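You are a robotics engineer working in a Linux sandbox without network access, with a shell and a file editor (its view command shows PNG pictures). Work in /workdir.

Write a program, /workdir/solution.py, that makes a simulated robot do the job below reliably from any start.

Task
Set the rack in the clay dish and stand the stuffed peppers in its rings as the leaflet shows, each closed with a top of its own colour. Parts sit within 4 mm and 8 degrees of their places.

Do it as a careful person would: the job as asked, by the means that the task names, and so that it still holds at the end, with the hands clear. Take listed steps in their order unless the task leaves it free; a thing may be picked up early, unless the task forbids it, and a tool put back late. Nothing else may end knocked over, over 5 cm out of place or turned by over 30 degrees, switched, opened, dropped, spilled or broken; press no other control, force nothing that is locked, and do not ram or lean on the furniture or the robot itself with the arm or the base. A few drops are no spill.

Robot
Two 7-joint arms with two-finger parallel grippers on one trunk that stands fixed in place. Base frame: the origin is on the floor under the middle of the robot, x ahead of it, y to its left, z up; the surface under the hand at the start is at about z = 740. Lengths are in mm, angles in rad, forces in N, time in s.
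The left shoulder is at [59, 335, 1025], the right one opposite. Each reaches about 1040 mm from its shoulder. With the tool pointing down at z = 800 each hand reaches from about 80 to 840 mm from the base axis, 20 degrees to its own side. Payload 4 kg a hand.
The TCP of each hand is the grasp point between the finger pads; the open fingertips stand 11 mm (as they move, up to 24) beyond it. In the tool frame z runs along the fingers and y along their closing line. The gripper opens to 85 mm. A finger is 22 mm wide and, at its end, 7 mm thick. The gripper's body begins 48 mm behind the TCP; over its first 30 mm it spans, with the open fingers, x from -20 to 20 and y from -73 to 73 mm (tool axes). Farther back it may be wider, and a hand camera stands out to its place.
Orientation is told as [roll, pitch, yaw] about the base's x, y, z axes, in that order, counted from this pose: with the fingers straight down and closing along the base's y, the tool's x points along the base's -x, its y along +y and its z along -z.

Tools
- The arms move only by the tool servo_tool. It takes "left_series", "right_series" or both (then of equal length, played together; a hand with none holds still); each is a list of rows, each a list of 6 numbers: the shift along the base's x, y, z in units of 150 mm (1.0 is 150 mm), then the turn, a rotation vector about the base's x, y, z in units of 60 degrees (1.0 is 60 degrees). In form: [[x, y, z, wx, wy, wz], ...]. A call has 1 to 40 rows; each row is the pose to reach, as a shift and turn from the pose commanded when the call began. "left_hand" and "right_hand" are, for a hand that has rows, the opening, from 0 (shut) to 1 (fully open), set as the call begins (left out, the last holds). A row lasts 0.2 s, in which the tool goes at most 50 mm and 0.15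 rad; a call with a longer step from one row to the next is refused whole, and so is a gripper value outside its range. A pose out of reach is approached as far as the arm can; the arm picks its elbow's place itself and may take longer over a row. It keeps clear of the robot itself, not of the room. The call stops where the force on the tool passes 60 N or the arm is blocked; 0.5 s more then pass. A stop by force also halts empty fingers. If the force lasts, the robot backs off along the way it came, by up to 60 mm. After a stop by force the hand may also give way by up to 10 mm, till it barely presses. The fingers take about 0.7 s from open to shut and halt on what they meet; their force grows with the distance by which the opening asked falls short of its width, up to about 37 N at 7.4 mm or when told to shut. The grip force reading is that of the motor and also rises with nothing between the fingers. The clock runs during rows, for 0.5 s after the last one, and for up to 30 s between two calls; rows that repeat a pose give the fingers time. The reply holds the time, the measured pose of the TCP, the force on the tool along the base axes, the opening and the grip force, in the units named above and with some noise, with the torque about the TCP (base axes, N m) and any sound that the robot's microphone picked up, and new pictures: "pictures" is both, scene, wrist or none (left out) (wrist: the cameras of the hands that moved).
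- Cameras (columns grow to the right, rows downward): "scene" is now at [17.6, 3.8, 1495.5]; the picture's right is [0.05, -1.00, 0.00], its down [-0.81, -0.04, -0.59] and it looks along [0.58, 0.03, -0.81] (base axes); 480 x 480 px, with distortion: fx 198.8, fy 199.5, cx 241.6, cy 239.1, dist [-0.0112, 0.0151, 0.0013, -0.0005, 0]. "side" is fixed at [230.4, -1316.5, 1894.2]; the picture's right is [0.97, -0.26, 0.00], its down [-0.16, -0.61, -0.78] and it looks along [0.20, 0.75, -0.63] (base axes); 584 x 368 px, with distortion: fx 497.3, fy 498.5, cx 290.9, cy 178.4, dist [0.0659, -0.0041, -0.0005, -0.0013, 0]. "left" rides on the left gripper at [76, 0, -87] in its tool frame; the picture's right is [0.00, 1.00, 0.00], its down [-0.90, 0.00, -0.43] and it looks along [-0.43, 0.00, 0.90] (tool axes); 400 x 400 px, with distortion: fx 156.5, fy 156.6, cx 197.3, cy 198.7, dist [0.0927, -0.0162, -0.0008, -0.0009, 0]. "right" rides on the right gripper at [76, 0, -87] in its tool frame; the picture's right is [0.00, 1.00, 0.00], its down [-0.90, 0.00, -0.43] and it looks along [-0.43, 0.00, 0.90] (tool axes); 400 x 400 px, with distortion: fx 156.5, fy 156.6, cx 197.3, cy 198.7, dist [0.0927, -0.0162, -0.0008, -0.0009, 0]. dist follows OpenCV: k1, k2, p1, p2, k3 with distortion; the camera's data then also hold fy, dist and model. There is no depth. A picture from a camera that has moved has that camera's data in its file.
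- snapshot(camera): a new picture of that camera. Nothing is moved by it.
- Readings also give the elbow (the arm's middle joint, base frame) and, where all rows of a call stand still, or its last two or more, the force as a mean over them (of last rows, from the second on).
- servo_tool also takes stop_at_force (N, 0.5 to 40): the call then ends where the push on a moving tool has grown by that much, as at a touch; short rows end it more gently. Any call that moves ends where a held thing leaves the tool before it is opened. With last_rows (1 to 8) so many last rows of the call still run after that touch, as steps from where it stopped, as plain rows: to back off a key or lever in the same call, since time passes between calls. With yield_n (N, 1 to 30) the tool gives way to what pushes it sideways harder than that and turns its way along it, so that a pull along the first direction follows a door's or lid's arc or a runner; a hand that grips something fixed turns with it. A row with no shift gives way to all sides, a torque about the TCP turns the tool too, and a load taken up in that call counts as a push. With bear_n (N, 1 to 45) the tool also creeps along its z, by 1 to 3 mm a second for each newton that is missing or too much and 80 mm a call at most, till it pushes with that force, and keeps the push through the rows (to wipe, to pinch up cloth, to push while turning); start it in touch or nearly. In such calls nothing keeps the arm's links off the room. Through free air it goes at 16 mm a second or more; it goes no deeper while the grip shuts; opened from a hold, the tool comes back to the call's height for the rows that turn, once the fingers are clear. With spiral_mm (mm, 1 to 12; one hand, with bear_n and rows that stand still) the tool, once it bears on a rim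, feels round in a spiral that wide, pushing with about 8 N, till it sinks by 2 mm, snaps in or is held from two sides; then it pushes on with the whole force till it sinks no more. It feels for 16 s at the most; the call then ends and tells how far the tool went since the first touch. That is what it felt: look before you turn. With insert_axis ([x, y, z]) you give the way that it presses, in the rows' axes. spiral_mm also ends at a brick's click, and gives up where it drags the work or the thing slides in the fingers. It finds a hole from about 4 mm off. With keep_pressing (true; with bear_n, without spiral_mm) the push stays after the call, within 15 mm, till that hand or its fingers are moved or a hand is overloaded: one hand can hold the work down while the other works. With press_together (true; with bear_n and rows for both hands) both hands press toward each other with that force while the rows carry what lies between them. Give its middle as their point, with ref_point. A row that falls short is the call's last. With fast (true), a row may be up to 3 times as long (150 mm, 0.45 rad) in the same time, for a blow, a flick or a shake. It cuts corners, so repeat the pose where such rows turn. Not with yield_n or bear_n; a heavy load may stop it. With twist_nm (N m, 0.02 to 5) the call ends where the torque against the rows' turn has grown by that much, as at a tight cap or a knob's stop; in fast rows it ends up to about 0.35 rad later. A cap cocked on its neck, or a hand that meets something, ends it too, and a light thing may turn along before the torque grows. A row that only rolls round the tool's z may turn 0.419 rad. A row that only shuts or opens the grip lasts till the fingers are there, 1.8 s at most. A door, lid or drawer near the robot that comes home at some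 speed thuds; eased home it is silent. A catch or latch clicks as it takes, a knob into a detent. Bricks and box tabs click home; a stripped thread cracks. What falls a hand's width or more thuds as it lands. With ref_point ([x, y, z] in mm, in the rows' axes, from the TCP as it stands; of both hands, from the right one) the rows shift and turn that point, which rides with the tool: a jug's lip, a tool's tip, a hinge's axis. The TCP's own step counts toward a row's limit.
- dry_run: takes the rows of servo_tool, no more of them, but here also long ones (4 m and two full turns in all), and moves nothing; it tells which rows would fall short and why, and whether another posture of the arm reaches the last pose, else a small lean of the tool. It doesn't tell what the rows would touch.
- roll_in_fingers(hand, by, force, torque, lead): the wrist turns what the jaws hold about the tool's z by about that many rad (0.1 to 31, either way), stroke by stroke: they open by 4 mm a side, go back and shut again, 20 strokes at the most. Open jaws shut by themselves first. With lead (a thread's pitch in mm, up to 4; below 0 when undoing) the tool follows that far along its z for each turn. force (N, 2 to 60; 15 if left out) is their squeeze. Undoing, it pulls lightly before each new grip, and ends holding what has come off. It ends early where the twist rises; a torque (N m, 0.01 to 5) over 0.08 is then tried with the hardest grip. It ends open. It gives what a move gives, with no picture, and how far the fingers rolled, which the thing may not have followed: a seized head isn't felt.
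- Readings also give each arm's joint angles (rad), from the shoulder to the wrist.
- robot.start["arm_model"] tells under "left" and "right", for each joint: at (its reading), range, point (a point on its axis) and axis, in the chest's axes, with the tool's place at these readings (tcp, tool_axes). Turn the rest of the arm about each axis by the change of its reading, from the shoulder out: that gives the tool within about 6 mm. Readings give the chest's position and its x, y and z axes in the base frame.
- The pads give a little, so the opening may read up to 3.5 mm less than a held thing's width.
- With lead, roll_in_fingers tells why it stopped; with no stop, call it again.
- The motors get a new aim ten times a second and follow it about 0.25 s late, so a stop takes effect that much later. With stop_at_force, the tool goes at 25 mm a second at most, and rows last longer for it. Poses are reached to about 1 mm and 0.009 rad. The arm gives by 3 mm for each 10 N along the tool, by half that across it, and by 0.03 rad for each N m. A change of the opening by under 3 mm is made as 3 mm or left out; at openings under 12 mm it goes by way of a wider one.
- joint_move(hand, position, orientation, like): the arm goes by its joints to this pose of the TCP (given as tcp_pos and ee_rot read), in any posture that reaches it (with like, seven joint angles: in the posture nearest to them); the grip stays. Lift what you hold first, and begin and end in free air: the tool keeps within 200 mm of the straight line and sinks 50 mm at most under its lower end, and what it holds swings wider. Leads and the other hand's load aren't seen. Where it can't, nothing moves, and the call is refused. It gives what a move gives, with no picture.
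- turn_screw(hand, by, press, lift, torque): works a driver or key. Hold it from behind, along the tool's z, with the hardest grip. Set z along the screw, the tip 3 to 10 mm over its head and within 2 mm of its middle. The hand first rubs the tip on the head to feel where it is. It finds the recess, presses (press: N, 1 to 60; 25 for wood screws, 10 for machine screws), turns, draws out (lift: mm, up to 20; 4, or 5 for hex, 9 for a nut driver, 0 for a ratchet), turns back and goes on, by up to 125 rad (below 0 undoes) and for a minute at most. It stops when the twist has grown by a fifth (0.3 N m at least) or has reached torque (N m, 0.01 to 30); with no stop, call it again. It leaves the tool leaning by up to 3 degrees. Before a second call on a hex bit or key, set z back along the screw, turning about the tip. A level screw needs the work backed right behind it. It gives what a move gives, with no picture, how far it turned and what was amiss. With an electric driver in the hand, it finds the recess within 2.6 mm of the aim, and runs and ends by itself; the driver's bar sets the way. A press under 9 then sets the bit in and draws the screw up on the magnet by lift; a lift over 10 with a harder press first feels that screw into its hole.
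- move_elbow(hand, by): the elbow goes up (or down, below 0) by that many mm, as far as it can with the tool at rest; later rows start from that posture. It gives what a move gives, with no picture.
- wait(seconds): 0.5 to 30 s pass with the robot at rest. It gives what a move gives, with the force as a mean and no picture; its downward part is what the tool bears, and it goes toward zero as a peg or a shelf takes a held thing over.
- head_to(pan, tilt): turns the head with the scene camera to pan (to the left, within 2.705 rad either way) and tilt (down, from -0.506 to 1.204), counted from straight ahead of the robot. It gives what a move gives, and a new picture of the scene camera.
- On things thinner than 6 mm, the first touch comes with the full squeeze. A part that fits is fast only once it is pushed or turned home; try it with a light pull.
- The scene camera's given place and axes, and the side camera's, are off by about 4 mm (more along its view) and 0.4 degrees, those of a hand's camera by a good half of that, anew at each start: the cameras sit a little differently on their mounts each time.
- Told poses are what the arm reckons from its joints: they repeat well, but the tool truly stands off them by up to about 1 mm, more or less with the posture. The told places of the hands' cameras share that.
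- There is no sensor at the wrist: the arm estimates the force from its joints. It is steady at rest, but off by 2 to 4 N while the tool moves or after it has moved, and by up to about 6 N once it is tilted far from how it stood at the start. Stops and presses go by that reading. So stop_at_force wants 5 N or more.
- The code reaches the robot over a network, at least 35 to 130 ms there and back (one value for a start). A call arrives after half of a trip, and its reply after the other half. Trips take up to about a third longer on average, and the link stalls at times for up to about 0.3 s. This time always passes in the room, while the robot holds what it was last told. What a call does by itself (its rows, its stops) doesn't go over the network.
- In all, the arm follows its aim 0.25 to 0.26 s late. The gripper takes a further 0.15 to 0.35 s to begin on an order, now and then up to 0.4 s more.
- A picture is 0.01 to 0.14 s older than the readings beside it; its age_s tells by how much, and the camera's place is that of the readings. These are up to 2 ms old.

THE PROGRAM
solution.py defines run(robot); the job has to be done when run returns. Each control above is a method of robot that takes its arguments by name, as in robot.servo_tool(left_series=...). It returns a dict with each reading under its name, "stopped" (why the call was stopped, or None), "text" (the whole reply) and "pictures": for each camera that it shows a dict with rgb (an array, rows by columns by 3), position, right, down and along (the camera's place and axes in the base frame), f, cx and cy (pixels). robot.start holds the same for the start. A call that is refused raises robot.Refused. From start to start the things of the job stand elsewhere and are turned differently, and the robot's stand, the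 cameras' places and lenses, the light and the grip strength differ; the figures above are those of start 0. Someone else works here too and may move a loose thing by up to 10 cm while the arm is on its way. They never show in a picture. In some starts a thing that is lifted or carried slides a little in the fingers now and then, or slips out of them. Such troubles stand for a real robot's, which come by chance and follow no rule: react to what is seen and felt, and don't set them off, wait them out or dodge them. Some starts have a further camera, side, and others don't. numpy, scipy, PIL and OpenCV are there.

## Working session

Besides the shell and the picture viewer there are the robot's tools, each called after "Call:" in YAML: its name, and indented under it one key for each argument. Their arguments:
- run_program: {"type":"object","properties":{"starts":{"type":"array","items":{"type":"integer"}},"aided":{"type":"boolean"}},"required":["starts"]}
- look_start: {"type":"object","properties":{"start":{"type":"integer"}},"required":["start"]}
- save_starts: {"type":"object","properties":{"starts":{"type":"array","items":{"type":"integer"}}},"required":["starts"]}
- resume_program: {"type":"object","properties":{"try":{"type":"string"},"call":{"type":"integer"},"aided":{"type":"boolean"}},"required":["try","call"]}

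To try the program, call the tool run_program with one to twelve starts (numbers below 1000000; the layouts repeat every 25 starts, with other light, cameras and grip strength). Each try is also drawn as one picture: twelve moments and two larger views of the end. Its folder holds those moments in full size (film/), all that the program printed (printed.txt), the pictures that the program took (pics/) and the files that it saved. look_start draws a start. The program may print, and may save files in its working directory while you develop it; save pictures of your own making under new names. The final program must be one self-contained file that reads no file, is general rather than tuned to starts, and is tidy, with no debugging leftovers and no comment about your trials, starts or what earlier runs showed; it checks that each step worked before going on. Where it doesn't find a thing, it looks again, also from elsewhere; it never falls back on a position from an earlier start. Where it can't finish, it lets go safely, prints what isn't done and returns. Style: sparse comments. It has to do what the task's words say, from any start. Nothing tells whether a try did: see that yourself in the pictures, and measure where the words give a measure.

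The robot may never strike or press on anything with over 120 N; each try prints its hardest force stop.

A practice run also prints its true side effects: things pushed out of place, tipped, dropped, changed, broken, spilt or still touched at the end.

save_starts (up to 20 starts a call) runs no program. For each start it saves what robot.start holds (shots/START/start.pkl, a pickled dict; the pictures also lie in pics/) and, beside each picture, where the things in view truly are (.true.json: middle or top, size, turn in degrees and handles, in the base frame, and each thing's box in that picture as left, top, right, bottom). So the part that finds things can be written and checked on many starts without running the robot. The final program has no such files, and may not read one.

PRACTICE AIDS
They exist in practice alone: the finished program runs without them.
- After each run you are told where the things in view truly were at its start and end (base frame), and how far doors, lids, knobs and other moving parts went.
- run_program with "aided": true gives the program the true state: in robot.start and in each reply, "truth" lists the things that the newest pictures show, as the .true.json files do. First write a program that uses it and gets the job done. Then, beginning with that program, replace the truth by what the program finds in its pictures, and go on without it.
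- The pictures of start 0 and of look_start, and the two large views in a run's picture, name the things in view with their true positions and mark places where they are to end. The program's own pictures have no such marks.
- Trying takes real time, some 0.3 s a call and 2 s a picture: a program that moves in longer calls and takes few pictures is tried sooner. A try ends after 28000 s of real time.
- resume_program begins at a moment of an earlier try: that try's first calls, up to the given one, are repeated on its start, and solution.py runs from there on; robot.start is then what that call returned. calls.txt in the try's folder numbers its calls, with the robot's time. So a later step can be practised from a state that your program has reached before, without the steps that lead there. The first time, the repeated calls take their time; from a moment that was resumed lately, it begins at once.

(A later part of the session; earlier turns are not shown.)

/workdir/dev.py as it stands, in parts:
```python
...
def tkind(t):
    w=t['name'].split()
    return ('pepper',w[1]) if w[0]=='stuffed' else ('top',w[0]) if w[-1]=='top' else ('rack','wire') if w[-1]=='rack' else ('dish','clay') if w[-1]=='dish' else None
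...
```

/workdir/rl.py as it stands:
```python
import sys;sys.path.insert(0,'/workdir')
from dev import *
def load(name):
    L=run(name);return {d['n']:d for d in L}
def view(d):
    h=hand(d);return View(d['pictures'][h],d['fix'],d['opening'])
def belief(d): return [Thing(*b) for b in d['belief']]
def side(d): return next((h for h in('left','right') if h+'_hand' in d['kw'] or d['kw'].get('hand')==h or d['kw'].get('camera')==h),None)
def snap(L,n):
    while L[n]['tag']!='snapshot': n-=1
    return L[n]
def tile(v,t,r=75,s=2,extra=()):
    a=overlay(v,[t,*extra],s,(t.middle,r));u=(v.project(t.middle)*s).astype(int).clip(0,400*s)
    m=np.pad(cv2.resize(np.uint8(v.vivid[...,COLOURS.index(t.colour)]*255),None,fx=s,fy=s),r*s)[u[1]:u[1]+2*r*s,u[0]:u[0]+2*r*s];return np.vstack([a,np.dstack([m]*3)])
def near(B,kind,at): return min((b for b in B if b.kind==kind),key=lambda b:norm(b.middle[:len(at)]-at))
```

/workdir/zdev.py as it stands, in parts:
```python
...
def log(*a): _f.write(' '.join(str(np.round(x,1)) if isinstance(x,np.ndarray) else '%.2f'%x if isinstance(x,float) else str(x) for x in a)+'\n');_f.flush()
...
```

```bash
cd /workdir && cat mk.sh lg.sh hist.py ev.py && cat src/f_job.py
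```

```text
#!/bin/bash
cd /workdir; cat src/[a-f]*.py > final.py
if [ "$1" = final ]; then cp final.py solution.py; else cat final.py zdev.py | sed "s/^DROP=0\./DROP=${1:-0.}/;s/^RESUME=''/RESUME='$3'/;s/^FLIP_N=0/FLIP_N=${2:-0}/" > solution.py; fi; python -m py_compile solution.py; wc -l solution.py
#!/bin/bash
# lg.sh RUN FROM TO [all]: the log between two calls
awk -v a=$2 -v b=$3 '{ if (match($0,/^\[[0-9]+\]/)) n=substr($0,2,RLENGTH-2)+0; if (n>=a && n<=b) print }' runs/$1/log.txt | { if [ -z "$4" ]; then grep -v "track 0\|track 1\|track FAIL\|update"; else cat; fi; } | cut -c1-${W:-170}
from rl import *
import re
for name in [os.path.basename(r) for a in sys.argv[1:] for r in sorted(glob.glob('/workdir/runs/'+a+'*'))]:
    L=pickle.load(open('runs/'+name+'/log.pkl','rb'));last=None;s=''
    for d in L:
        if d['tag']!='snapshot': continue
        t={tkind(x)[0]:x for x in d['truth'] if tkind(x) and tkind(x)[0] in('dish','rack')}
        if len(t)<2 or t['rack']['centre'][2]>800 or norm(np.subtract(t['rack']['centre'],t['dish']['centre'])[:2])>9: continue
        k=(tuple(t['dish']['centre'][:2]),tuple(t['rack']['centre'][:2]))
        if k!=last: s+=f" | {d['n']}: {np.int32(k[1])-np.int32(k[0])}"
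        last=k
    txt=open('runs/'+name+'/log.txt').read()
    print(name,s)
import sys;sys.path.insert(0,'/workdir')
from dev import *
import re
ALL=[]
for r in sorted(sum([glob.glob('/workdir/runs/'+a+'*') for a in sys.argv[1:]],[]),key=os.path.getmtime):
    try: L=pickle.load(open(r+'/log.pkl','rb'))
    except Exception: print(r,'no log');continue
    S=[d for d in L if d['tag']=='snapshot' and d.get('truth')]
    txt=open(r+'/log.txt').read();out=''
    if S:
        T=truths(S[-3:]);g=lambda k:[t for t in T if tkind(t)[0]==k]
        try:
            D=tpose(g('dish')[0]);R=tpose(g('rack')[0]);E=[]
            for c,b in PATTERN:
                pd,pr=apply(D,ring_place(b))[:2],apply(R,ring_place(b))[:2]
                if D[:3,0]@R[:3,0]<0: pr=apply(R,-ring_place(b))[:2]
                p,t=(min((x for x in g(k) if tkind(x)[1]==c),key=lambda x:norm(x['centre'][:2]-pd)) for k in('pepper','top'))
                P,Q=np.array(p['centre'][:2]),np.array(t['centre'][:2]);E.append([*(P-pd),*(P-pr),*(Q-P),*(Q-pd),t['tilt'],t['centre'][2]])
            E=np.array(E);ALL.append(E);m=norm(E[:,:8].reshape(-1,4,2)).max(0)
            out=f'rack {(R-D)[:3,3]} max p-dish %.1f p-rack %.1f t-p %.1f t-dish %.1f'%tuple(m)+f' tilt {E[:,8].max()} z {E[:,9].min()}-{E[:,9].max()}'
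        except Exception as e: out='incomplete '+repr(e)
    print(os.path.basename(r),out,txt.strip().split('\n')[-1][:40],re.findall(r'\[(\d+)\] !!! SETBACK',txt))
if ALL:
    E=np.vstack(ALL);E=E[norm(E[:,:8])<15];print('mean',E.mean(0)[:8],'sd',E.std(0)[:8])


# ---------------------------------------------------------------- the job

# Places of the left hand (x, y, lean) for a look over the table, and for a second look if something is not found.
STATIONS = [(450, 260, .1), (640, 200, .45), (620, 400, .45)]
MORE_STATIONS = [(330, 120, 0), (330, 420, 0), (520, 540, .3), (740, 380, .6), (720, 90, .6)]
ATTEMPTS = 8

# A rack farther off the middle of the dish than this is set in again.
CENTRED = 1.7

Load = namedtuple('Load', 'thing grip hold origin')


class Setback(Exception):
    """A step did not go as planned."""


class Job:
    def __init__(self, robot):
        self.robot = robot
        self.arms = [Arm(robot, 'left'), Arm(robot, 'right')]
        self.scene = Scene()
        self.planner = Planner(self.scene)
        self.arm = self.load = None
        self.attempts = Counter()
        self.stuck = []

    # moving

    def use(self, arm):
        """Makes this the working arm; the other one gets out of its way."""
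        if self.arm not in (None, arm):
            try:
                self.across(self.arm.parked)
            except Setback:
                self.relax()
                self.arm.go(self.arm.parked)
        self.arm = arm

    def arm_for(self, y):
        return self.arm if abs(y) < 120 else self.arms[int(y < 0)]

    def relax(self):
        self.rise()
        self.arm.home()

    def rise(self):
        return self.arm.go(raised(self.arm.aim, max(990 - self.arm.aim[2, 3], 0)), step=30)

    def go(self, *goals, **options):
        if not self.arm.go(*goals, **options):
            if self.load:
                self.check_load()
            self.planner.failed += goals[-1:]
            raise Setback(f'the {self.arm.name} arm did not get there')

    def across(self, goal, **options):
        """Goes to the goal at a height where the hand and its load clear everything on the way."""
        if not self.load and self.arm.contorted():
            self.relax()
        arm, start, thing = self.arm, self.arm.aim, self.load and self.load.thing
        points = hand_corners(min(arm.opening, 45))
        if thing:
            points = np.vstack([points, apply(inv(self.load.hold), HULLS[thing.kind])])
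        depth = max((points @ -T[2, :3]).max() for T in [start] + arm.path([goal], 100))
        level = self.scene.ceiling(start[:3, 3], goal[:3, 3], thing) + 14 + depth
        if start[2, 3] < level - 3:
            self.go(raised(start, level - start[2, 3]), step=30)
        if goal[2, 3] < level - 3:
            self.go(raised(goal, level - goal[2, 3]))
        self.go(goal, step=30 if goal[2, 3] < level - 3 else 45, **options)

    def feel_to(self, goal, force, step):
        """Moves until the hand touches something; returns how far it then is from the goal."""
        self.arm.go(goal, step=step, stop_at_force=force)
        return norm(self.arm.T[:3, 3] - goal[:3, 3])

    # looking

    def wake(self):
        """Brings both arms into an easy posture, finds how their cameras sit and takes a first look round."""
        views = []
        for arm in self.arms:
            arm.home()
        for arm in self.arms[::-1]:
            self.use(arm)
            pictures = [self.robot.start['pictures'][arm.name]]
            for x, y, lean in STATIONS:
                arm.go(hand_pose((x, y * arm.side, 1000), 0, lean), grip=85)
                pictures.append(arm.picture())
            arm.correction = calibrate(pictures[1:])
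            views += [View(picture, arm.correction, 85) for picture in pictures]
        self.survey(views)

    def tour(self, stations):
        views = []
        for arm in sorted(self.arms, key=lambda arm: arm is not self.arm):
            self.use(arm)
            views += [self.look_from(hand_pose((x, y * arm.side, 1000), 0, lean), grip=85) for x, y, lean in stations]
            if self.scene.dish and len(self.scene.cloud(self.scene.dish.middle, self.scene.dish.middle, 90)):
                views += self.look_at(self.scene.dish)
        return views

    def survey(self, views=None):
        """Looks for whatever is not known, from further places if need be."""
        scene = self.scene
        views = views or self.tour(STATIONS)
        scene.update(views, SURE)
        for need in scene.missing().keys() & scene.traces.keys():
            trace = scene.traces.pop(need)
            self.use(self.arm_for(trace.middle[1]))
            self.hunt(trace.colour, views + self.look_at(trace, 3), trace.middle[:2], 160)
        if not (scene.dish and scene.rack) or scene.missing():
            views += self.tour(MORE_STATIONS)
            scene.update(views, .52)
            for _, colour in scene.missing().elements() if scene.dish else ():
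                self.hunt(colour, views, *TABLE_TOP)

    def hunt(self, colour, views, middle, reach):
        """Looks closely at the likeliest faint signs of a part within an area."""
        scene = self.scene
        for _, sign in scene.signs(views, {colour}, middle, reach, .15)[:4]:
            self.use(self.arm_for(sign.middle[1]))
            close = self.look_at(sign, 3)
            for mark, part in scene.signs(close, {colour}, sign.middle[:2], 30, .15)[:1]:
                if mark > .5:
                    return scene.add(part, close)
            scene.phantoms.append(sign.middle)

    def look_from(self, T, **options):
        """A view from this pose, or from as near to it as the hand gets."""
        try:
            self.across(T, **options)
        except Setback:
            view = self.arm.look()
            self.relax()
            return view
        return self.arm.look()

    def look_at(self, thing, count=2):
        return [self.look_from(T) for T in self.planner.vantages(self.arm, thing, count)]

    def inspect(self, thing, views=()):
        """Measures a thing from close by and makes sure that its neighbours are where they were."""
        scene = self.scene
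        views = list(views) + self.look_at(thing, 3 if thing is scene.dish else 2)
        if not scene.measure(thing, views):
            scene.phantoms.append(thing.middle)
            self.lose(thing, 'is not where it was')
        if thing is scene.rack and scene.in_dish(thing):
            scene.track(scene.dish, views)
        for part in scene.parts:
            neighbour = part is not thing and norm(part.middle - thing.middle) < 130 and not scene.in_dish(part)
            if neighbour and scene.gone(part, views):
                self.lose(part, 'is not where it was')
        return views

    def lose(self, thing, why):
        self.scene.forget(thing)
        raise Setback(f'the {thing} {why}')

    def check_load(self, view=None):
        """Makes sure that the load is still held; returns the hand's pose in its frame, as measured in the view."""
        thing, grip, hold, _ = self.load
        thing.T = self.arm.T @ inv(hold)
        if not self.arm.holds(grip):
            self.load = None
            self.lose(thing, 'is not in the fingers')
        spread = LOOSE if thing.kind == 'rack' else HELD
        if view and not (self.scene.track(thing, [view], spread, 12) or self.scene.hidden(thing, view)):
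            raise Setback(f'the {thing} is not held as it should be')
        return inv(thing.T) @ self.arm.T

    # handling

    def pick(self, thing, plan, views):
        arm, grip, scene = self.arm, plan.grip, self.scene
        thing.T = thing.T @ plan.spin
        self.across(hover(thing.T @ plan.hold, 65), grip=grip.wide, rest=2)
        view = arm.look()
        if not (scene.still_there(thing, view, 7) and scene.track(thing, views + [view])):
            self.lose(thing, 'has moved')
        goal = thing.T @ plan.hold
        if self.feel_to(goal, 8, 5) > 7:
            self.planner.failed.append(goal)
            raise Setback(f'something is in the way of the {thing}')
        if not scene.still_there(thing, arm.look(), 6):
            self.lose(thing, 'has moved')
        if grip.width == BY_STEM.width:
            arm.go(grip=16, rest=3)
        arm.go(grip=grip.ask, rest=5)
        scene.note_spot(thing)
        hold = inv(thing.T) @ arm.T
        if thing.kind != 'rack':
            hold = hold @ pose((0, apply(inv(hold), grip.height * UP)[1], 0))
        self.load = Load(thing, grip, hold, arm.T)
        if not arm.holds(grip):
            self.planner.failed.append(goal)
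        self.check_load()
        lift = scene.ceiling(thing.middle, thing.middle, thing) + 14 - thing.hull[:, 2].min()
        self.go(raised(arm.aim, lift), step=25)
        return self.check_load(arm.look())

    def put(self, goal, hold, tilted):
        """Sets the load down at its goal, or at a free spot if it has none or cannot be brought there as it is held."""
        arm, scene, (thing, grip, _, _) = self.arm, self.scene, self.load
        cost, place, local = self.planner.placing(arm, thing, goal, grip, hold, tilted)
        if cost == np.inf and goal:
            return self.put(None, hold, tilted)
        if cost == np.inf:
            raise Setback(f'there is no way to set the {thing} down')
        for last in (False, False, True):
            if goal:
                hand = goal() @ local @ hold
                back, above = (0, 60) if thing.kind == 'rack' else (75, 15)
                height = scene.ceiling(hand[:3, 3], hand[:3, 3], thing) + above - place[2, 3]
                self.across(pose(height * UP - back * unit(hand[:3, 0] * (1, 1, 0))) @ hand)
                self.check_load()
                view = arm.look()
                hold = self.check_load(view)
                if not scene.confirm_place(thing, goal(), view):
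                    raise Setback(f'the place for the {thing} is not as it was')
                place = goal()
            hand = place @ local @ hold
            self.across(raised(hand, {'rack': 48, 'pepper': 38, 'top': 20}[thing.kind]))
            self.check_load()
            self.feel_to(raised(hand, 9), 6, 5)
            if not arm.reply['stopped']:
                lag = (arm.aim - arm.T)[:3, 3] * (.7, .7, 0)
                self.feel_to(pose(lag - 4 * UP) @ hand, 5, 2.5)
            self.check_load()
            short = arm.T[2, 3] - hand[2, 3]
            if short < (14 if not goal else 9 if last or thing.kind == 'pepper' else 3):
                break
            if last or not goal:
                self.planner.failed.append(hand)
                raise Setback(f'the {thing} does not go down into its place')
        thing.T = place @ local
        self.let_go()

    def let_go(self):
        arm, grip = self.arm, self.load.grip
        self.load = None
        arm.go(raised(arm.aim, arm.T[2, 3] - arm.aim[2, 3]), grip=grip.free, rest=4)
        self.go(hover(arm.aim, 30), raised(hover(arm.aim, 30), 60), step=20)

    def rake(self, thing):
        """Draws a thing clear of the dish's wall with the shut fingertips, if that can be done."""
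        T, stroke = self.planner.raking(self.arm, thing)
        if T is not None and thing.colour in COLOURS:
            self.across(raised(T, 25), grip=0, rest=3)
            self.feel_to(T, 5, 3)
            self.arm.go(*[self.arm.aim] * 3, stroke @ self.arm.aim, step=3, bear_n=5)

    def transfer(self, thing, goal, waiting=()):
        """Takes a thing to its goal. If it has none or lies too badly for that, it is set on a free spot.

        waiting lists the things that cannot be reached till this one is out of the way.
        """
        scene = self.scene
        end = goal()[:3, 3] if goal and thing.kind != 'rack' else thing.middle
        self.use(self.arm_for((2 * thing.middle[1] + end[1]) / 3))
        if thing.kind == 'rack':
            self.inspect(scene.dish)
        views, tilted = self.inspect(thing), tilt(thing.T)
        if not waiting and (thing in scene.seated() or thing is scene.rack and scene.rack_seated(CENTRED)):
            return
        arms = sorted(self.arms, key=lambda arm: arm is not self.arm)
        plan = self.planner.plan(arms, thing, goal)
        if goal and (plan.cost > 25 or tilted > 1):
            aside = self.planner.plan(arms, thing, None)
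            if aside.cost < max(plan.cost - 10, 25):
                plan, goal = aside, None
        if plan.cost == np.inf:
            obstacle = self.planner.obstacle(arms, thing, waiting) if len(waiting) < 7 else None
            if not obstacle:
                self.stuck.append(thing.middle)
                self.rake(thing)
                self.lose(thing, 'could not be gripped where it lay')
            self.transfer(obstacle, None, (*waiting, thing))
            return self.transfer(thing, None, (*waiting, obstacle))
        self.use(plan.arm)
        self.put(goal, self.pick(thing, plan, views), tilted)
        view = self.arm.look()
        if not (thing.kind == 'pepper' and scene.in_dish(thing) and scene.track(thing, [view], limit=5) > .6):
            self.inspect(thing, [view])

    def recover(self):
        """Sets a load back where it came from and brings the open hand up."""
        arm = self.arm
        if self.load:
            thing, grip, _, origin = self.load
            if arm.holds(grip):
                with suppress(Setback):
                    self.across(raised(origin, 20))
                self.feel_to(raised(arm.aim, origin[2, 3] - 2 - arm.aim[2, 3]), 5, 3)
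            self.scene.forget(thing)
            self.load = None
            arm.go(grip=grip.free, rest=4)
        if not self.rise():
            arm.home()

    # deciding

    def open_steps(self):
        """What is still to be done, in the leaflet's order: a name, the kind and colour needed, and its place."""
        scene = self.scene
        name = 'set the rack in the dish'
        if not scene.rack_seated(CENTRED if self.attempts[name] < 3 and not scene.seated() else 12):
            return [(name, ('rack', 'wire'), scene.dish and scene.rack_place)]
        peppers, tops = [], []
        for k, (colour, _) in enumerate(PATTERN):
            pepper, name = scene.pepper_in(k), f'{colour} pepper in ring {k + 1}'
            if not pepper:
                peppers.append((f'stand a {name}', ('pepper', colour), partial(scene.pepper_place, k)))
            if not scene.top_on(k):
                tops.append((f'close the {name}', ('top', colour), pepper and partial(scene.top_place, k, pepper)))
        return peppers + tops

    def hopeless(self, thing):
        return sum(norm(thing.middle - place) < 8 for place in self.stuck) >= 3

    def step(self):
        """Does the next thing that can be done; False if there is none."""
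        scene = self.scene
        if not scene.dish:
            return False
        seated = scene.seated()
        loose = [thing for thing in scene.things[1:] if thing not in seated and not self.hopeless(thing)]
        strays = [part for part in loose if part.colour in COLOURS and scene.in_dish(part)]
        for name, need, goal in self.open_steps():
            fitting = [thing for thing in loose if (thing.kind, thing.colour) == need]
            if not (goal and fitting) or self.attempts[name] >= ATTEMPTS:
                continue
            thing = min(fitting, key=lambda t: (t not in strays, tilt(t.T) > 1, norm(t.middle - goal()[:3, 3])))
            blocking = [stray for stray in strays if stray is not thing and self.attempts[str(stray)] < ATTEMPTS]
            if blocking:
                thing, goal = max(blocking, key=lambda stray: stray.middle[2]), None
            self.attempts[name if goal else str(thing)] += 1
            self.transfer(thing, goal)
            return True
        return False

    def final_check(self):
        """Looks the dish over once more; True if nothing has changed."""
        scene, before = self.scene, len(self.open_steps())
        if scene.dish:
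            views = self.look_at(scene.dish, 4)
            scene.update(views, SURE)
            for top in [part for part in scene.seated() if part.kind == 'top']:
                if not (scene.track(top, views, LOOSE) and top in scene.seated()):
                    self.inspect(top)
        return len(self.open_steps()) == before

    def work(self, look):
        """Does all that can be done; after a setback it looks round again."""
        for _ in range(100):
            try:
                if look:
                    look()
                    look = None
                if not self.step() and self.final_check():
                    return
            except (Setback, self.robot.Refused, ValueError, cv2.error) as setback:
                print(f'Looking again: {setback}.')
                self.recover()
                look = self.survey

    def run(self):
        self.work(self.wake)
        if self.open_steps():
            for record in (self.attempts, self.stuck, self.planner.failed):
                record.clear()
            self.work(self.survey)
        self.use(None)
        for name, _, _ in self.open_steps():
            print(f'Not done: {name}.')


def run(robot):
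    Job(robot).run()
```

```bash
cd /workdir; python ev.py 036; python hist.py 036_start250; grep -n "SETBACK\|DROP\|drop" runs/036_start250/log.txt | cut -c1-160
```

```text
036_start253 rack [0.  1.  6.5] max p-dish 2.2 p-rack 1.4 t-p 2.2 t-dish 1.9 tilt 0.0 z 830.0-830.0 end real 914.78 ['460']
036_start252 rack [0.  1.  6.5] max p-dish 1.7 p-rack 2.0 t-p 2.0 t-dish 2.5 tilt 0.0 z 830.0-830.0 end real 967.49 ['147', '190']
036_start254 rack [-1.   0.   6.5] max p-dish 3.7 p-rack 2.1 t-p 2.2 t-dish 2.4 tilt 0.0 z 830.0-830.0 end real 1006.58 ['38', '74', '114', '184', '477']
036_start255 rack [2.  2.  6.5] max p-dish 4.4 p-rack 1.9 t-p 2.0 t-dish 3.1 tilt 0.0 z 830.0-830.0 end real 1082.63 ['28', '130', '250', '391', '582']
036_start236 rack [0.  1.  6.5] max p-dish 1.4 p-rack 1.4 t-p 2.2 t-dish 2.2 tilt 0.0 z 830.0-830.0 end real 1426.06 ['66', '119', '273', '337', '406', '449', '665', '774']
036_start251 rack [0.  1.  6.5] max p-dish 3.2 p-rack 1.6 t-p 137.0 t-dish 137.4 tilt 0.0 z 830.0-830.0 end real 1513.98 ['39', '296', '327', '358', '389', '541', '586', '631', '727', '758', '789']
036_start235 rack [-1.   1.   6.5] max p-dish 2.5 p-rack 1.7 t-p 2.0 t-dish 2.9 tilt 0.0 z 830.0-830.0 end real 1556.99 ['61', '166', '350', '469', '706', '784']
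036_start250 rack [ 1.   3.  10.5] max p-dish 5.2 p-rack 1.2 t-p 2.2 t-dish 5.2 tilt 0.0 z 830.0-830.0 end real 1684.44 ['36', '72', '151', '295', '365', '511', '550', '595', '640', '685', '730']
mean [ 0.04  1.21 -0.07 -0.04 -0.11 -0.13 -0.07  1.08] sd [1.28 1.44 0.69 0.85 1.09 0.9  1.11 1.38]
036_start250  | 124: [ 0 -1] | 154: [-1  0] | 274: [0 1] | 345: [1 1]
31:[34] ### TEST DROP wire rack [657.1 182.4 880.4]
32:[36] !!! SETBACK the wire rack is not in the fingers
48:[70] ### TEST DROP wire rack [636.2 103.2 865. ]
49:[72] !!! SETBACK the wire rack is not in the fingers
94:[149] ### TEST DROP yellow pepper [646.4  72.4 905.9]
95:[151] !!! SETBACK the yellow pepper is not in the fingers
176:[293] ### TEST DROP green pepper [ 636.8 -103.8  897.5]
177:[295] !!! SETBACK the green pepper is not in the fingers
209:[365] !!! SETBACK the green pepper does not go down into its place
272:[509] ### TEST DROP red top [544.5 171.1 906.6]
273:[511] !!! SETBACK the red top is not in the fingers
291:[550] !!! SETBACK the place for the red top is not as it was
310:[595] !!! SETBACK the place for the red top is not as it was
329:[640] !!! SETBACK the place for the red top is not as it was
348:[685] !!! SETBACK the place for the red top is not as it was
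363:[730] !!! SETBACK the red top is not held as it should be
```

```bash
cd /workdir && cat src/a_head.py src/c4_scene.py
```

```text
"""Sets the wire rack in the clay dish, stands the stuffed peppers in its rings and closes them with their tops.

Lengths are in mm, angles in rad. A pose is a 4 x 4 matrix in the base frame.
"""
import itertools
from collections import Counter, namedtuple
from contextlib import suppress
from functools import partial

import cv2
import numpy as np
from scipy.ndimage import map_coordinates
from scipy.optimize import least_squares
from scipy.spatial.transform import Rotation

UP = np.array([0., 0., 1.])
FLIP = np.diag([1., -1., -1., 1.])
TABLE, BOARD = 740., 752.

# The leaflet leans back from about this line on the table.
LEAFLET_X = 860.

# The leaflet's pattern: colour and bearing of the ring from the rack's handles (None: the middle ring).
PATTERN = [('yellow', None), ('red', 0), ('red', 180), ('green', 60), ('green', 120), ('green', 240), ('green', 300)]


# ---------------------------------------------------------------- geometry

def first(pair):
    return pair[0]


def pose(at=(0, 0, 0), turn=(0, 0, 0)):
    T = np.eye(4)
    T[:3, :3] = cv2.Rodrigues(np.array(turn, float))[0]
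    T[:3, 3] = at
    return T


def yawed(angle):
    return pose(turn=(0, 0, angle))


def pitched(angle):
    return pose(turn=(0, angle, 0))


def raised(T, height):
    return pose((0, 0, height)) @ T


def apply(T, points):
    return np.asarray(points, float) @ T[:3, :3].T + T[:3, 3]


def inv(T):
    return np.linalg.inv(T)


def norm(v):
    return np.linalg.norm(v, axis=-1)


def unit(v):
    return v / (norm(v)[..., None] + 1e-12)


def wrap(angle):
    return (angle + np.pi) % (2 * np.pi) - np.pi


def heading(v):
    return np.arctan2(v[1], v[0])


def tilt(T):
    return np.arccos(np.clip(T[2, 2], -1, 1))


def axis_pose(at, axis):
    """The pose with its z along the axis and its y level."""
    return pose(at) @ yawed(heading(axis)) @ pitched(np.arccos(np.clip(axis[2], -1, 1)))


def circle(radius, z, count, at=(0, 0)):
    a = np.arange(count) * 2 * np.pi / count
    return np.stack([at[0] + radius * np.cos(a), at[1] + radius * np.sin(a), np.full(count, float(z))], 1)


def line(a, b, step):
    a, b = np.array(a, float), np.array(b, float)
    return np.linspace(a, b, int(norm(b - a) / step) + 2)


def rounded_box(half_x, half_y, radius, z, step):
    """Points round a rectangle with rounded corners, anticlockwise."""
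    arcs = []
    for k, (sx, sy) in enumerate([(1, 1), (-1, 1), (-1, -1), (1, -1)]):
        a = (k + np.linspace(0, 1, 6)) * np.pi / 2
        arcs.append(np.stack([sx * (half_x - radius) + radius * np.cos(a),
                              sy * (half_y - radius) + radius * np.sin(a), np.full(6, float(z))], 1))
    sides = [line(arcs[k][-1], arcs[(k + 1) % 4][0], step)[1:-1] for k in range(4)]
    return np.vstack([part for pair in zip(arcs, sides) for part in pair])



# ---------------------------------------------------------------- what is where

NEEDED = Counter((kind, colour) for kind in ('pepper', 'top') for colour, _ in PATTERN)

# Middle and half size of the area that is searched.
TABLE_TOP = (640, 20), (340, 700)

# How far a thing may be off its believed pose: sideways, in height, in tilt and in turn.
LOOSE, STANDING, HELD = (8, 8, .15, .1), (4, .01, 1e-4, .1), (2.5, 4, .03, .05)

# A thing whose measured tilt and height are within these of a level surface stands flat on it.
FLAT = {'dish': (.06, 8), 'rack': (.03, 3), 'pepper': (.18, 6), 'top': (.12, 5)}


class Scene:
    """The believed poses of the dish, the rack, the peppers and the tops."""

    def __init__(self):
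        self.dish = self.rack = None
        self.parts = []
        self.spots = []
        self.phantoms = []
        self.traces = {}

    @property
    def things(self):
        return [thing for thing in (self.dish, self.rack) if thing] + self.parts

    def missing(self):
        return NEEDED - Counter((part.kind, part.colour) for part in self.parts)

    def forget(self, thing):
        self.parts = [part for part in self.parts if part is not thing]
        self.traces[thing.kind, thing.colour] = Thing('top', thing.colour, pose((*thing.middle[:2], BOARD)))
        if thing is self.rack:
            self.rack = None

    def cloud(self, start, end, reach, but=None):
        """Surface points of the things that lie near a stretch, seen from above."""
        points = np.vstack([np.empty((0, 3))] + [thing.hull for thing in self.things if thing is not but])
        way, off = (end - start)[:2], (points - start)[:, :2]
        return points[norm(off - np.outer((off @ way / (way @ way + 1e-6)).clip(0, 1), way)) < reach]

    def ceiling(self, start, end, but=None):
        return self.cloud(start, end, 170, but)[:, 2].max(initial=BOARD + 40)

    def rack_place(self):
        return raised(self.dish.T, DISH_FLOOR)

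    def evened(self, T, k, limit):
        """The pose drawn a little towards where ring k would be if the rack sat dead centre."""
        offsets = (apply(self.rack_place(), side * ring_place(PATTERN[k][1])) - T[:3, 3] for side in (1, -1))
        off = min(offsets, key=norm) * (.5, .5, 0)
        return pose(unit(off) * min(norm(off), limit)) @ T

    def pepper_place(self, k):
        return self.evened(self.rack.T @ pose(ring_place(PATTERN[k][1])), k, .9)

    def top_place(self, k, pepper):
        return raised(self.evened(pepper.T, k, 1.3), TOP_SEAT)

    def rack_seated(self, within=12.):
        return bool(self.dish and self.rack) and self.sits(self.rack, self.rack_place(), within)

    def sits(self, thing, place, within):
        """A top is judged as measured; the others count only once they have been found to stand flat."""
        off = thing.middle - apply(place, (0, 0, MIDDLES[thing.kind]))
        lean, height = (.12, 5) if thing.kind == 'top' else (.005, 2)
        return norm(off[:2]) < within and np.hypot(tilt(thing.T) / lean, off[2] / height) < 1

    def sitting(self, kind, colour, place):
        alike = [part for part in self.parts if (part.kind, part.colour) == (kind, colour)]
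        return next((part for part in alike if self.sits(part, place, 6.5)), None)

    def pepper_in(self, k):
        return self.sitting('pepper', PATTERN[k][0], self.pepper_place(k))

    def top_on(self, k):
        pepper = self.pepper_in(k)
        return pepper and self.sitting('top', pepper.colour, self.top_place(k, pepper))

    def seated(self):
        rings = range(len(PATTERN)) if self.rack_seated() else []
        return [part for k in rings for part in (self.pepper_in(k), self.top_on(k)) if part]

    def in_dish(self, thing):
        return (abs(apply(inv(self.dish.T), thing.middle)[:2]) < (122, 110)).all()

    def sights(self, thing, views):
        others = [other for other in self.things if other is not thing]
        least = .35 if thing.colour in COLOURS else .15
        near = [view for view in views if view.shows(thing) > least]
        near.sort(key=lambda view: norm(view.eye - thing.middle))
        return [Sight(view, others) for view in near[:4]]

    def track(self, thing, views, spread=None, limit=8.):
        """Refits a thing and returns a mark; zero if the views do not show it within the limit of its place."""
        trial, sights = Thing(thing.kind, thing.colour, thing.T), self.sights(thing, views)
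        if not sights:
            return 0.
        mark = fit(trial, sights, (6, 4, 3, 2), spread or (STANDING if tilt(thing.T) < .005 else LOOSE))
        if thing.colour in COLOURS:
            mark = .4 * mark + .6 * likeness(trial, sights, any_shade=len(sights) == 1)
        if mark < (.42 if len(sights) == 1 else .52) or norm((trial.middle - thing.middle) * (1, 1, .5)) > limit:
            return 0.
        thing.T = trial.T
        return mark

    def hidden(self, thing, view):
        """True if the hand or other things hide too much of a thing for the view to tell anything about it."""
        return all(len(sight.edges(thing, 3)[0]) < 15 for sight in self.sights(thing, [view]))

    def still_there(self, thing, view, limit):
        before = thing.T
        found = self.track(thing, [view], STANDING if thing is self.dish else HELD, limit)
        thing.T = before
        return found or self.hidden(thing, view)

    def confirm_place(self, thing, place, view):
        """Measures the place for a held thing once more; False if it is not as it was."""
        if thing.kind != 'top' and not self.still_there(self.dish, view, 12):
            return False
        if thing.kind == 'rack':
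            return True
        holder = self.rack if thing.kind == 'pepper' else self.sitting('pepper', thing.colour, raised(place, -TOP_SEAT))
        return holder and (self.track(holder, [view], limit=6) or self.hidden(holder, view))

    def gone(self, part, views):
        due, met, _ = np.sum([np.zeros(3)] + [sight.overlap(part, True) for sight in self.sights(part, views)], 0)
        return due > 150 and met < .4 * due

    def level(self, thing, views):
        """Refits a thing as standing flat, if it seems to."""
        floors = [self.rack_place()[2, 3]] if thing.kind != 'dish' and self.in_dish(thing) else [TABLE, BOARD]
        floor = min(floors, key=lambda z: abs(z - thing.T[2, 3]))
        if tilt(thing.T) < FLAT[thing.kind][0] and abs(floor - thing.T[2, 3]) < FLAT[thing.kind][1]:
            thing.T = pose((*thing.middle[:2], floor)) @ yawed(heading(thing.T[:3, 0]))
            self.track(thing, views)

    def measure(self, thing, views):
        """Finds a thing's pose afresh from close views; False if it is not there."""
        if thing is self.dish:
            return self.follow_dish(views)
        mark = self.track(thing, views, LOOSE, 15)
        if thing.colour in COLOURS and mark < .8:
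            other, found = explain(thing.middle, thing.colour, [thing.kind], self.sights(thing, views))
            if other > mark + .08:
                mark, thing.T = other, found.T
        found = mark > (.52 if thing.kind == 'top' and tilt(thing.T) > 1.6 else .6)
        if found:
            self.level(thing, views)
        return found

    def follow_dish(self, views):
        """Brings the dish up to date; if it was moved, what it holds has gone along."""
        if self.dish and self.track(self.dish, views):
            return True
        support, found = find_large('dish', views, [], (450, -450, TABLE), (920, 650, BOARD))
        if support < .6:
            return False
        self.level(found, views)
        if self.dish:
            found.T = found.T @ yawed(np.pi * (found.T[:3, 0] @ self.dish.T[:3, 0] < 0))
            for thing in [thing for thing in self.things[1:] if self.in_dish(thing)]:
                thing.T = found.T @ inv(self.dish.T) @ thing.T
        self.dish = found
        return True

    def update(self, views, least):
        """Drops what is no longer in its place and searches for all that is missing."""
        if not self.follow_dish(views):
            return
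        self.parts = [part for part in self.parts if not self.gone(part, views)]
        if not self.rack or not (self.seated() or self.track(self.rack, views, LOOSE)):
            support, found = find_large('rack', views, self.parts, (400, -450, TABLE), (950, 650, BOARD + 30))
            self.rack = found if support > .6 else None
        if self.rack:
            self.level(self.rack, views)
        for mark, part in self.signs(views, {colour for _, colour in self.missing()}, *TABLE_TOP, .3):
            if mark > (least if (part.kind, part.colour) in self.missing() else .75):
                self.add(part, views)

    def signs(self, views, colours, middle, reach, faintest):
        """What may be a pepper or a top not yet known, the likeliest first.

        A sign counts less in mid-air, among the leaflet's pictures, and where a closer look has found nothing.
        """
        high = BOARD + (95 if any(self.in_dish(part) for part in self.parts) else 45)
        box = (*np.subtract(middle, reach), TABLE + 8), (*np.add(middle, reach), high)
        found = []
        for mark, part in search(views, self.things, colours, *box, faintest):
            afloat = part.hull[:, 2].min() > BOARD + 8 and not len(self.cloud(part.middle, part.middle, 35))
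            refuted = any(norm(part.middle - phantom) < 25 for phantom in self.phantoms)
            found.append((mark - .12 * afloat - .15 * (part.middle[0] > LEAFLET_X + 20) - .08 * refuted, part))
        return sorted(found, key=first, reverse=True)

    def add(self, part, views):
        if all(norm(part.middle - other.middle) > 22 for other in self.parts):
            self.parts.append(part)
            self.level(part, views)

    def note_spot(self, thing):
        """Remembers where something has stood flat, with some doubt if it was small."""
        level = min(TABLE, BOARD, key=lambda z: abs(z - thing.T[2, 3]))
        if tilt(thing.T) < .12 and abs(level - thing.T[2, 3]) < 5 and not self.in_dish(thing):
            places = apply(thing.T, circle(58, 0, 4)) if thing.kind == 'rack' else [thing.middle]
            self.spots += [(6 * (thing.kind == 'top'), np.array([x, y, level])) for x, y, _ in places]

    def free_spots(self, part):
        """Places where the part may be set aside, with a cost that grows with doubt, crowding and distance."""
        foot = np.array([*part.middle[:2], min(TABLE, BOARD, key=lambda z: abs(z - part.hull[:, 2].min()))])
        costs = []
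        for doubt, spot in self.spots + [(3, foot)] * (not self.in_dish(part)):
            room = norm((self.cloud(spot, spot, 80, part) - spot)[:, :2]).min(initial=80)
            if room > 42:
                detour = norm(spot - foot) / 400 + norm(spot - self.dish.middle) / 200
                costs.append((doubt + (80 - room) / 12 + detour, spot))
        return sorted(costs, key=first)[:4]
```

```bash
cd /workdir && W=200 ./lg.sh 036_start250 296 440; python - <<'E'
from rl import *
L=pickle.load(open('runs/036_start250/log.pkl','rb'));last=None
for d in L:
    if d['tag']!='snapshot': continue
    t={tkind(x)[0]:x for x in d['truth'] if tkind(x) and tkind(x)[0] in('dish','rack')}
    if len(t)<2: continue
    k=(t['dish']['centre'],t['rack']['centre'],t['rack'].get('tilt'),t['rack'].get('turn'))
    if k!=last: print(d['n'],k)
    last=k
E
```

```text
[317] signs 10 0.75 green pepper at [ 619. -107.  792.] tilt 142 err [ 1.1 -2.5 17. ] true tilt 83; 0.61 green top at [ 610. -121.  770.] tilt 83 err [ 88.9 102.1   1.3] true tilt 0; 0.27 green top at
[317] === green pepper goal t 515.00
[326] measure True green pepper at [ 726. -315.  782.] tilt 0 err [-1.4  0.5  0. ] true tilt 0
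[326] plan 0.24 right 47 0.32 True
[331] feel_to [ 0.3  0.5 -0.7] None [2.1, -0.4, 0.7] 66.40 0.10
[341] feel_to [ 0.2 -0.2 -0.4] None [2.0, 1.6, 0.2] 46.40 13.10
[342] feel_to [ 0.5 -0.1  5.1] touch [2.8, 1.0, 1.1] 46.40 13.50
[345] === green pepper goal t 572.40
[352] measure True green pepper at [ 615. -109.  791.] tilt 137 err [-2.8 -3.9 16.1] true tilt 83
[352] plan inf None None None True
[352] plan 21.73 right 35 -1.92 False
[358] feel_to [ 0.3  0.2 -0.4] None [2.2, 1.1, 2.0] 65.50 0.10
[365] feel_to [ 0.4  0.3 12.3] touch [1.6, 1.0, 1.2] 42.80 7.30
[365] !!! SETBACK the green pepper does not go down into its place
[369] feel_to [ 0.1 -0.6  2.1] touch [2.0, 1.3, 2.1] 42.80 8.30
[392] signs 10 0.66 green top at [ 609. -116.  767.] tilt 85 err [ 88.3 106.7  -2.5] true tilt 0; 0.65 green top at [617. -94. 779.] tilt 55 err [ 96.3 128.8  10.3] true tilt 0; 0.62 green pepper at [
[392] === green pepper goal t 656.70
[399] measure True green pepper at [ 619. -104.  775.] tilt 84 err [ 0.8  1.  -0. ] true tilt 83
[399] plan 15.69 right 47 -0.48 True
[399] plan 5.21 right 47 0.80 False
[405] feel_to [-0.6  0.6  0.2] None [2.5, -0.2, 0.4] 66.40 0.10
[414] feel_to [-0.3  0.8 -0.1] None [0.4, 0.5, -0.5] 46.40 13.80
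[415] feel_to [-0.3  0.9  0.7] None [2.8, 0.7, 2.0] 46.40 13.50
[426] measure True green pepper at [ 726. -208.  782.] tilt 0 err [-0.7 -0.8  0. ] true tilt 0
[426] === green pepper goal t 725.10
[435] measure True green pepper at [ 726. -207.  782.] tilt 0 err [-0.7 -0.4  0. ] true tilt 0
[435] plan 2.23 right 47 0.32 True
[439] feel_to [-0.7  0.2 -0.2] None [2.4, 0.1, 1.7] 65.50 0.10
4 ([650.0, 75.0, 772.0], [733.0, 363.0, 790.0], 0, None)
33 ([650.0, 75.0, 772.0], [734.0, 364.0, 843.0], 0, None)
39 ([650.0, 75.0, 772.0], [673.0, 141.0, 808.0], 0, None)
69 ([650.0, 75.0, 772.0], [673.0, 142.0, 843.0], 0, None)
75 ([650.0, 75.0, 772.0], [650.0, 82.0, 801.0], 4, None)
104 ([650.0, 75.0, 772.0], [648.0, 82.0, 846.0], 4, None)
106 ([650.0, 75.0, 772.0], [649.0, 74.0, 888.0], 0, None)
112 ([650.0, 75.0, 772.0], [649.0, 74.0, 886.0], 0, None)
118 ([650.0, 75.0, 772.0], [649.0, 74.0, 885.0], 0, None)
124 ([650.0, 75.0, 772.0], [650.0, 74.0, 797.0], 0, None)
154 ([650.0, 75.0, 772.0], [649.0, 75.0, 797.0], 0, None)
274 ([650.0, 75.0, 772.0], [650.0, 76.0, 797.0], 0, None)
345 ([650.0, 75.0, 772.0], [651.0, 76.0, 797.0], 0, None)
548 ([650.0, 75.0, 772.0], [651.0, 79.0, 801.0], 4, None)
683 ([650.0, 75.0, 772.0], [651.0, 79.0, 801.0], 3, None)
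692 ([650.0, 75.0, 772.0], [651.0, 77.0, 801.0], 3, None)
730 ([650.0, 75.0, 772.0], [651.0, 78.0, 801.0], 3, None)
```

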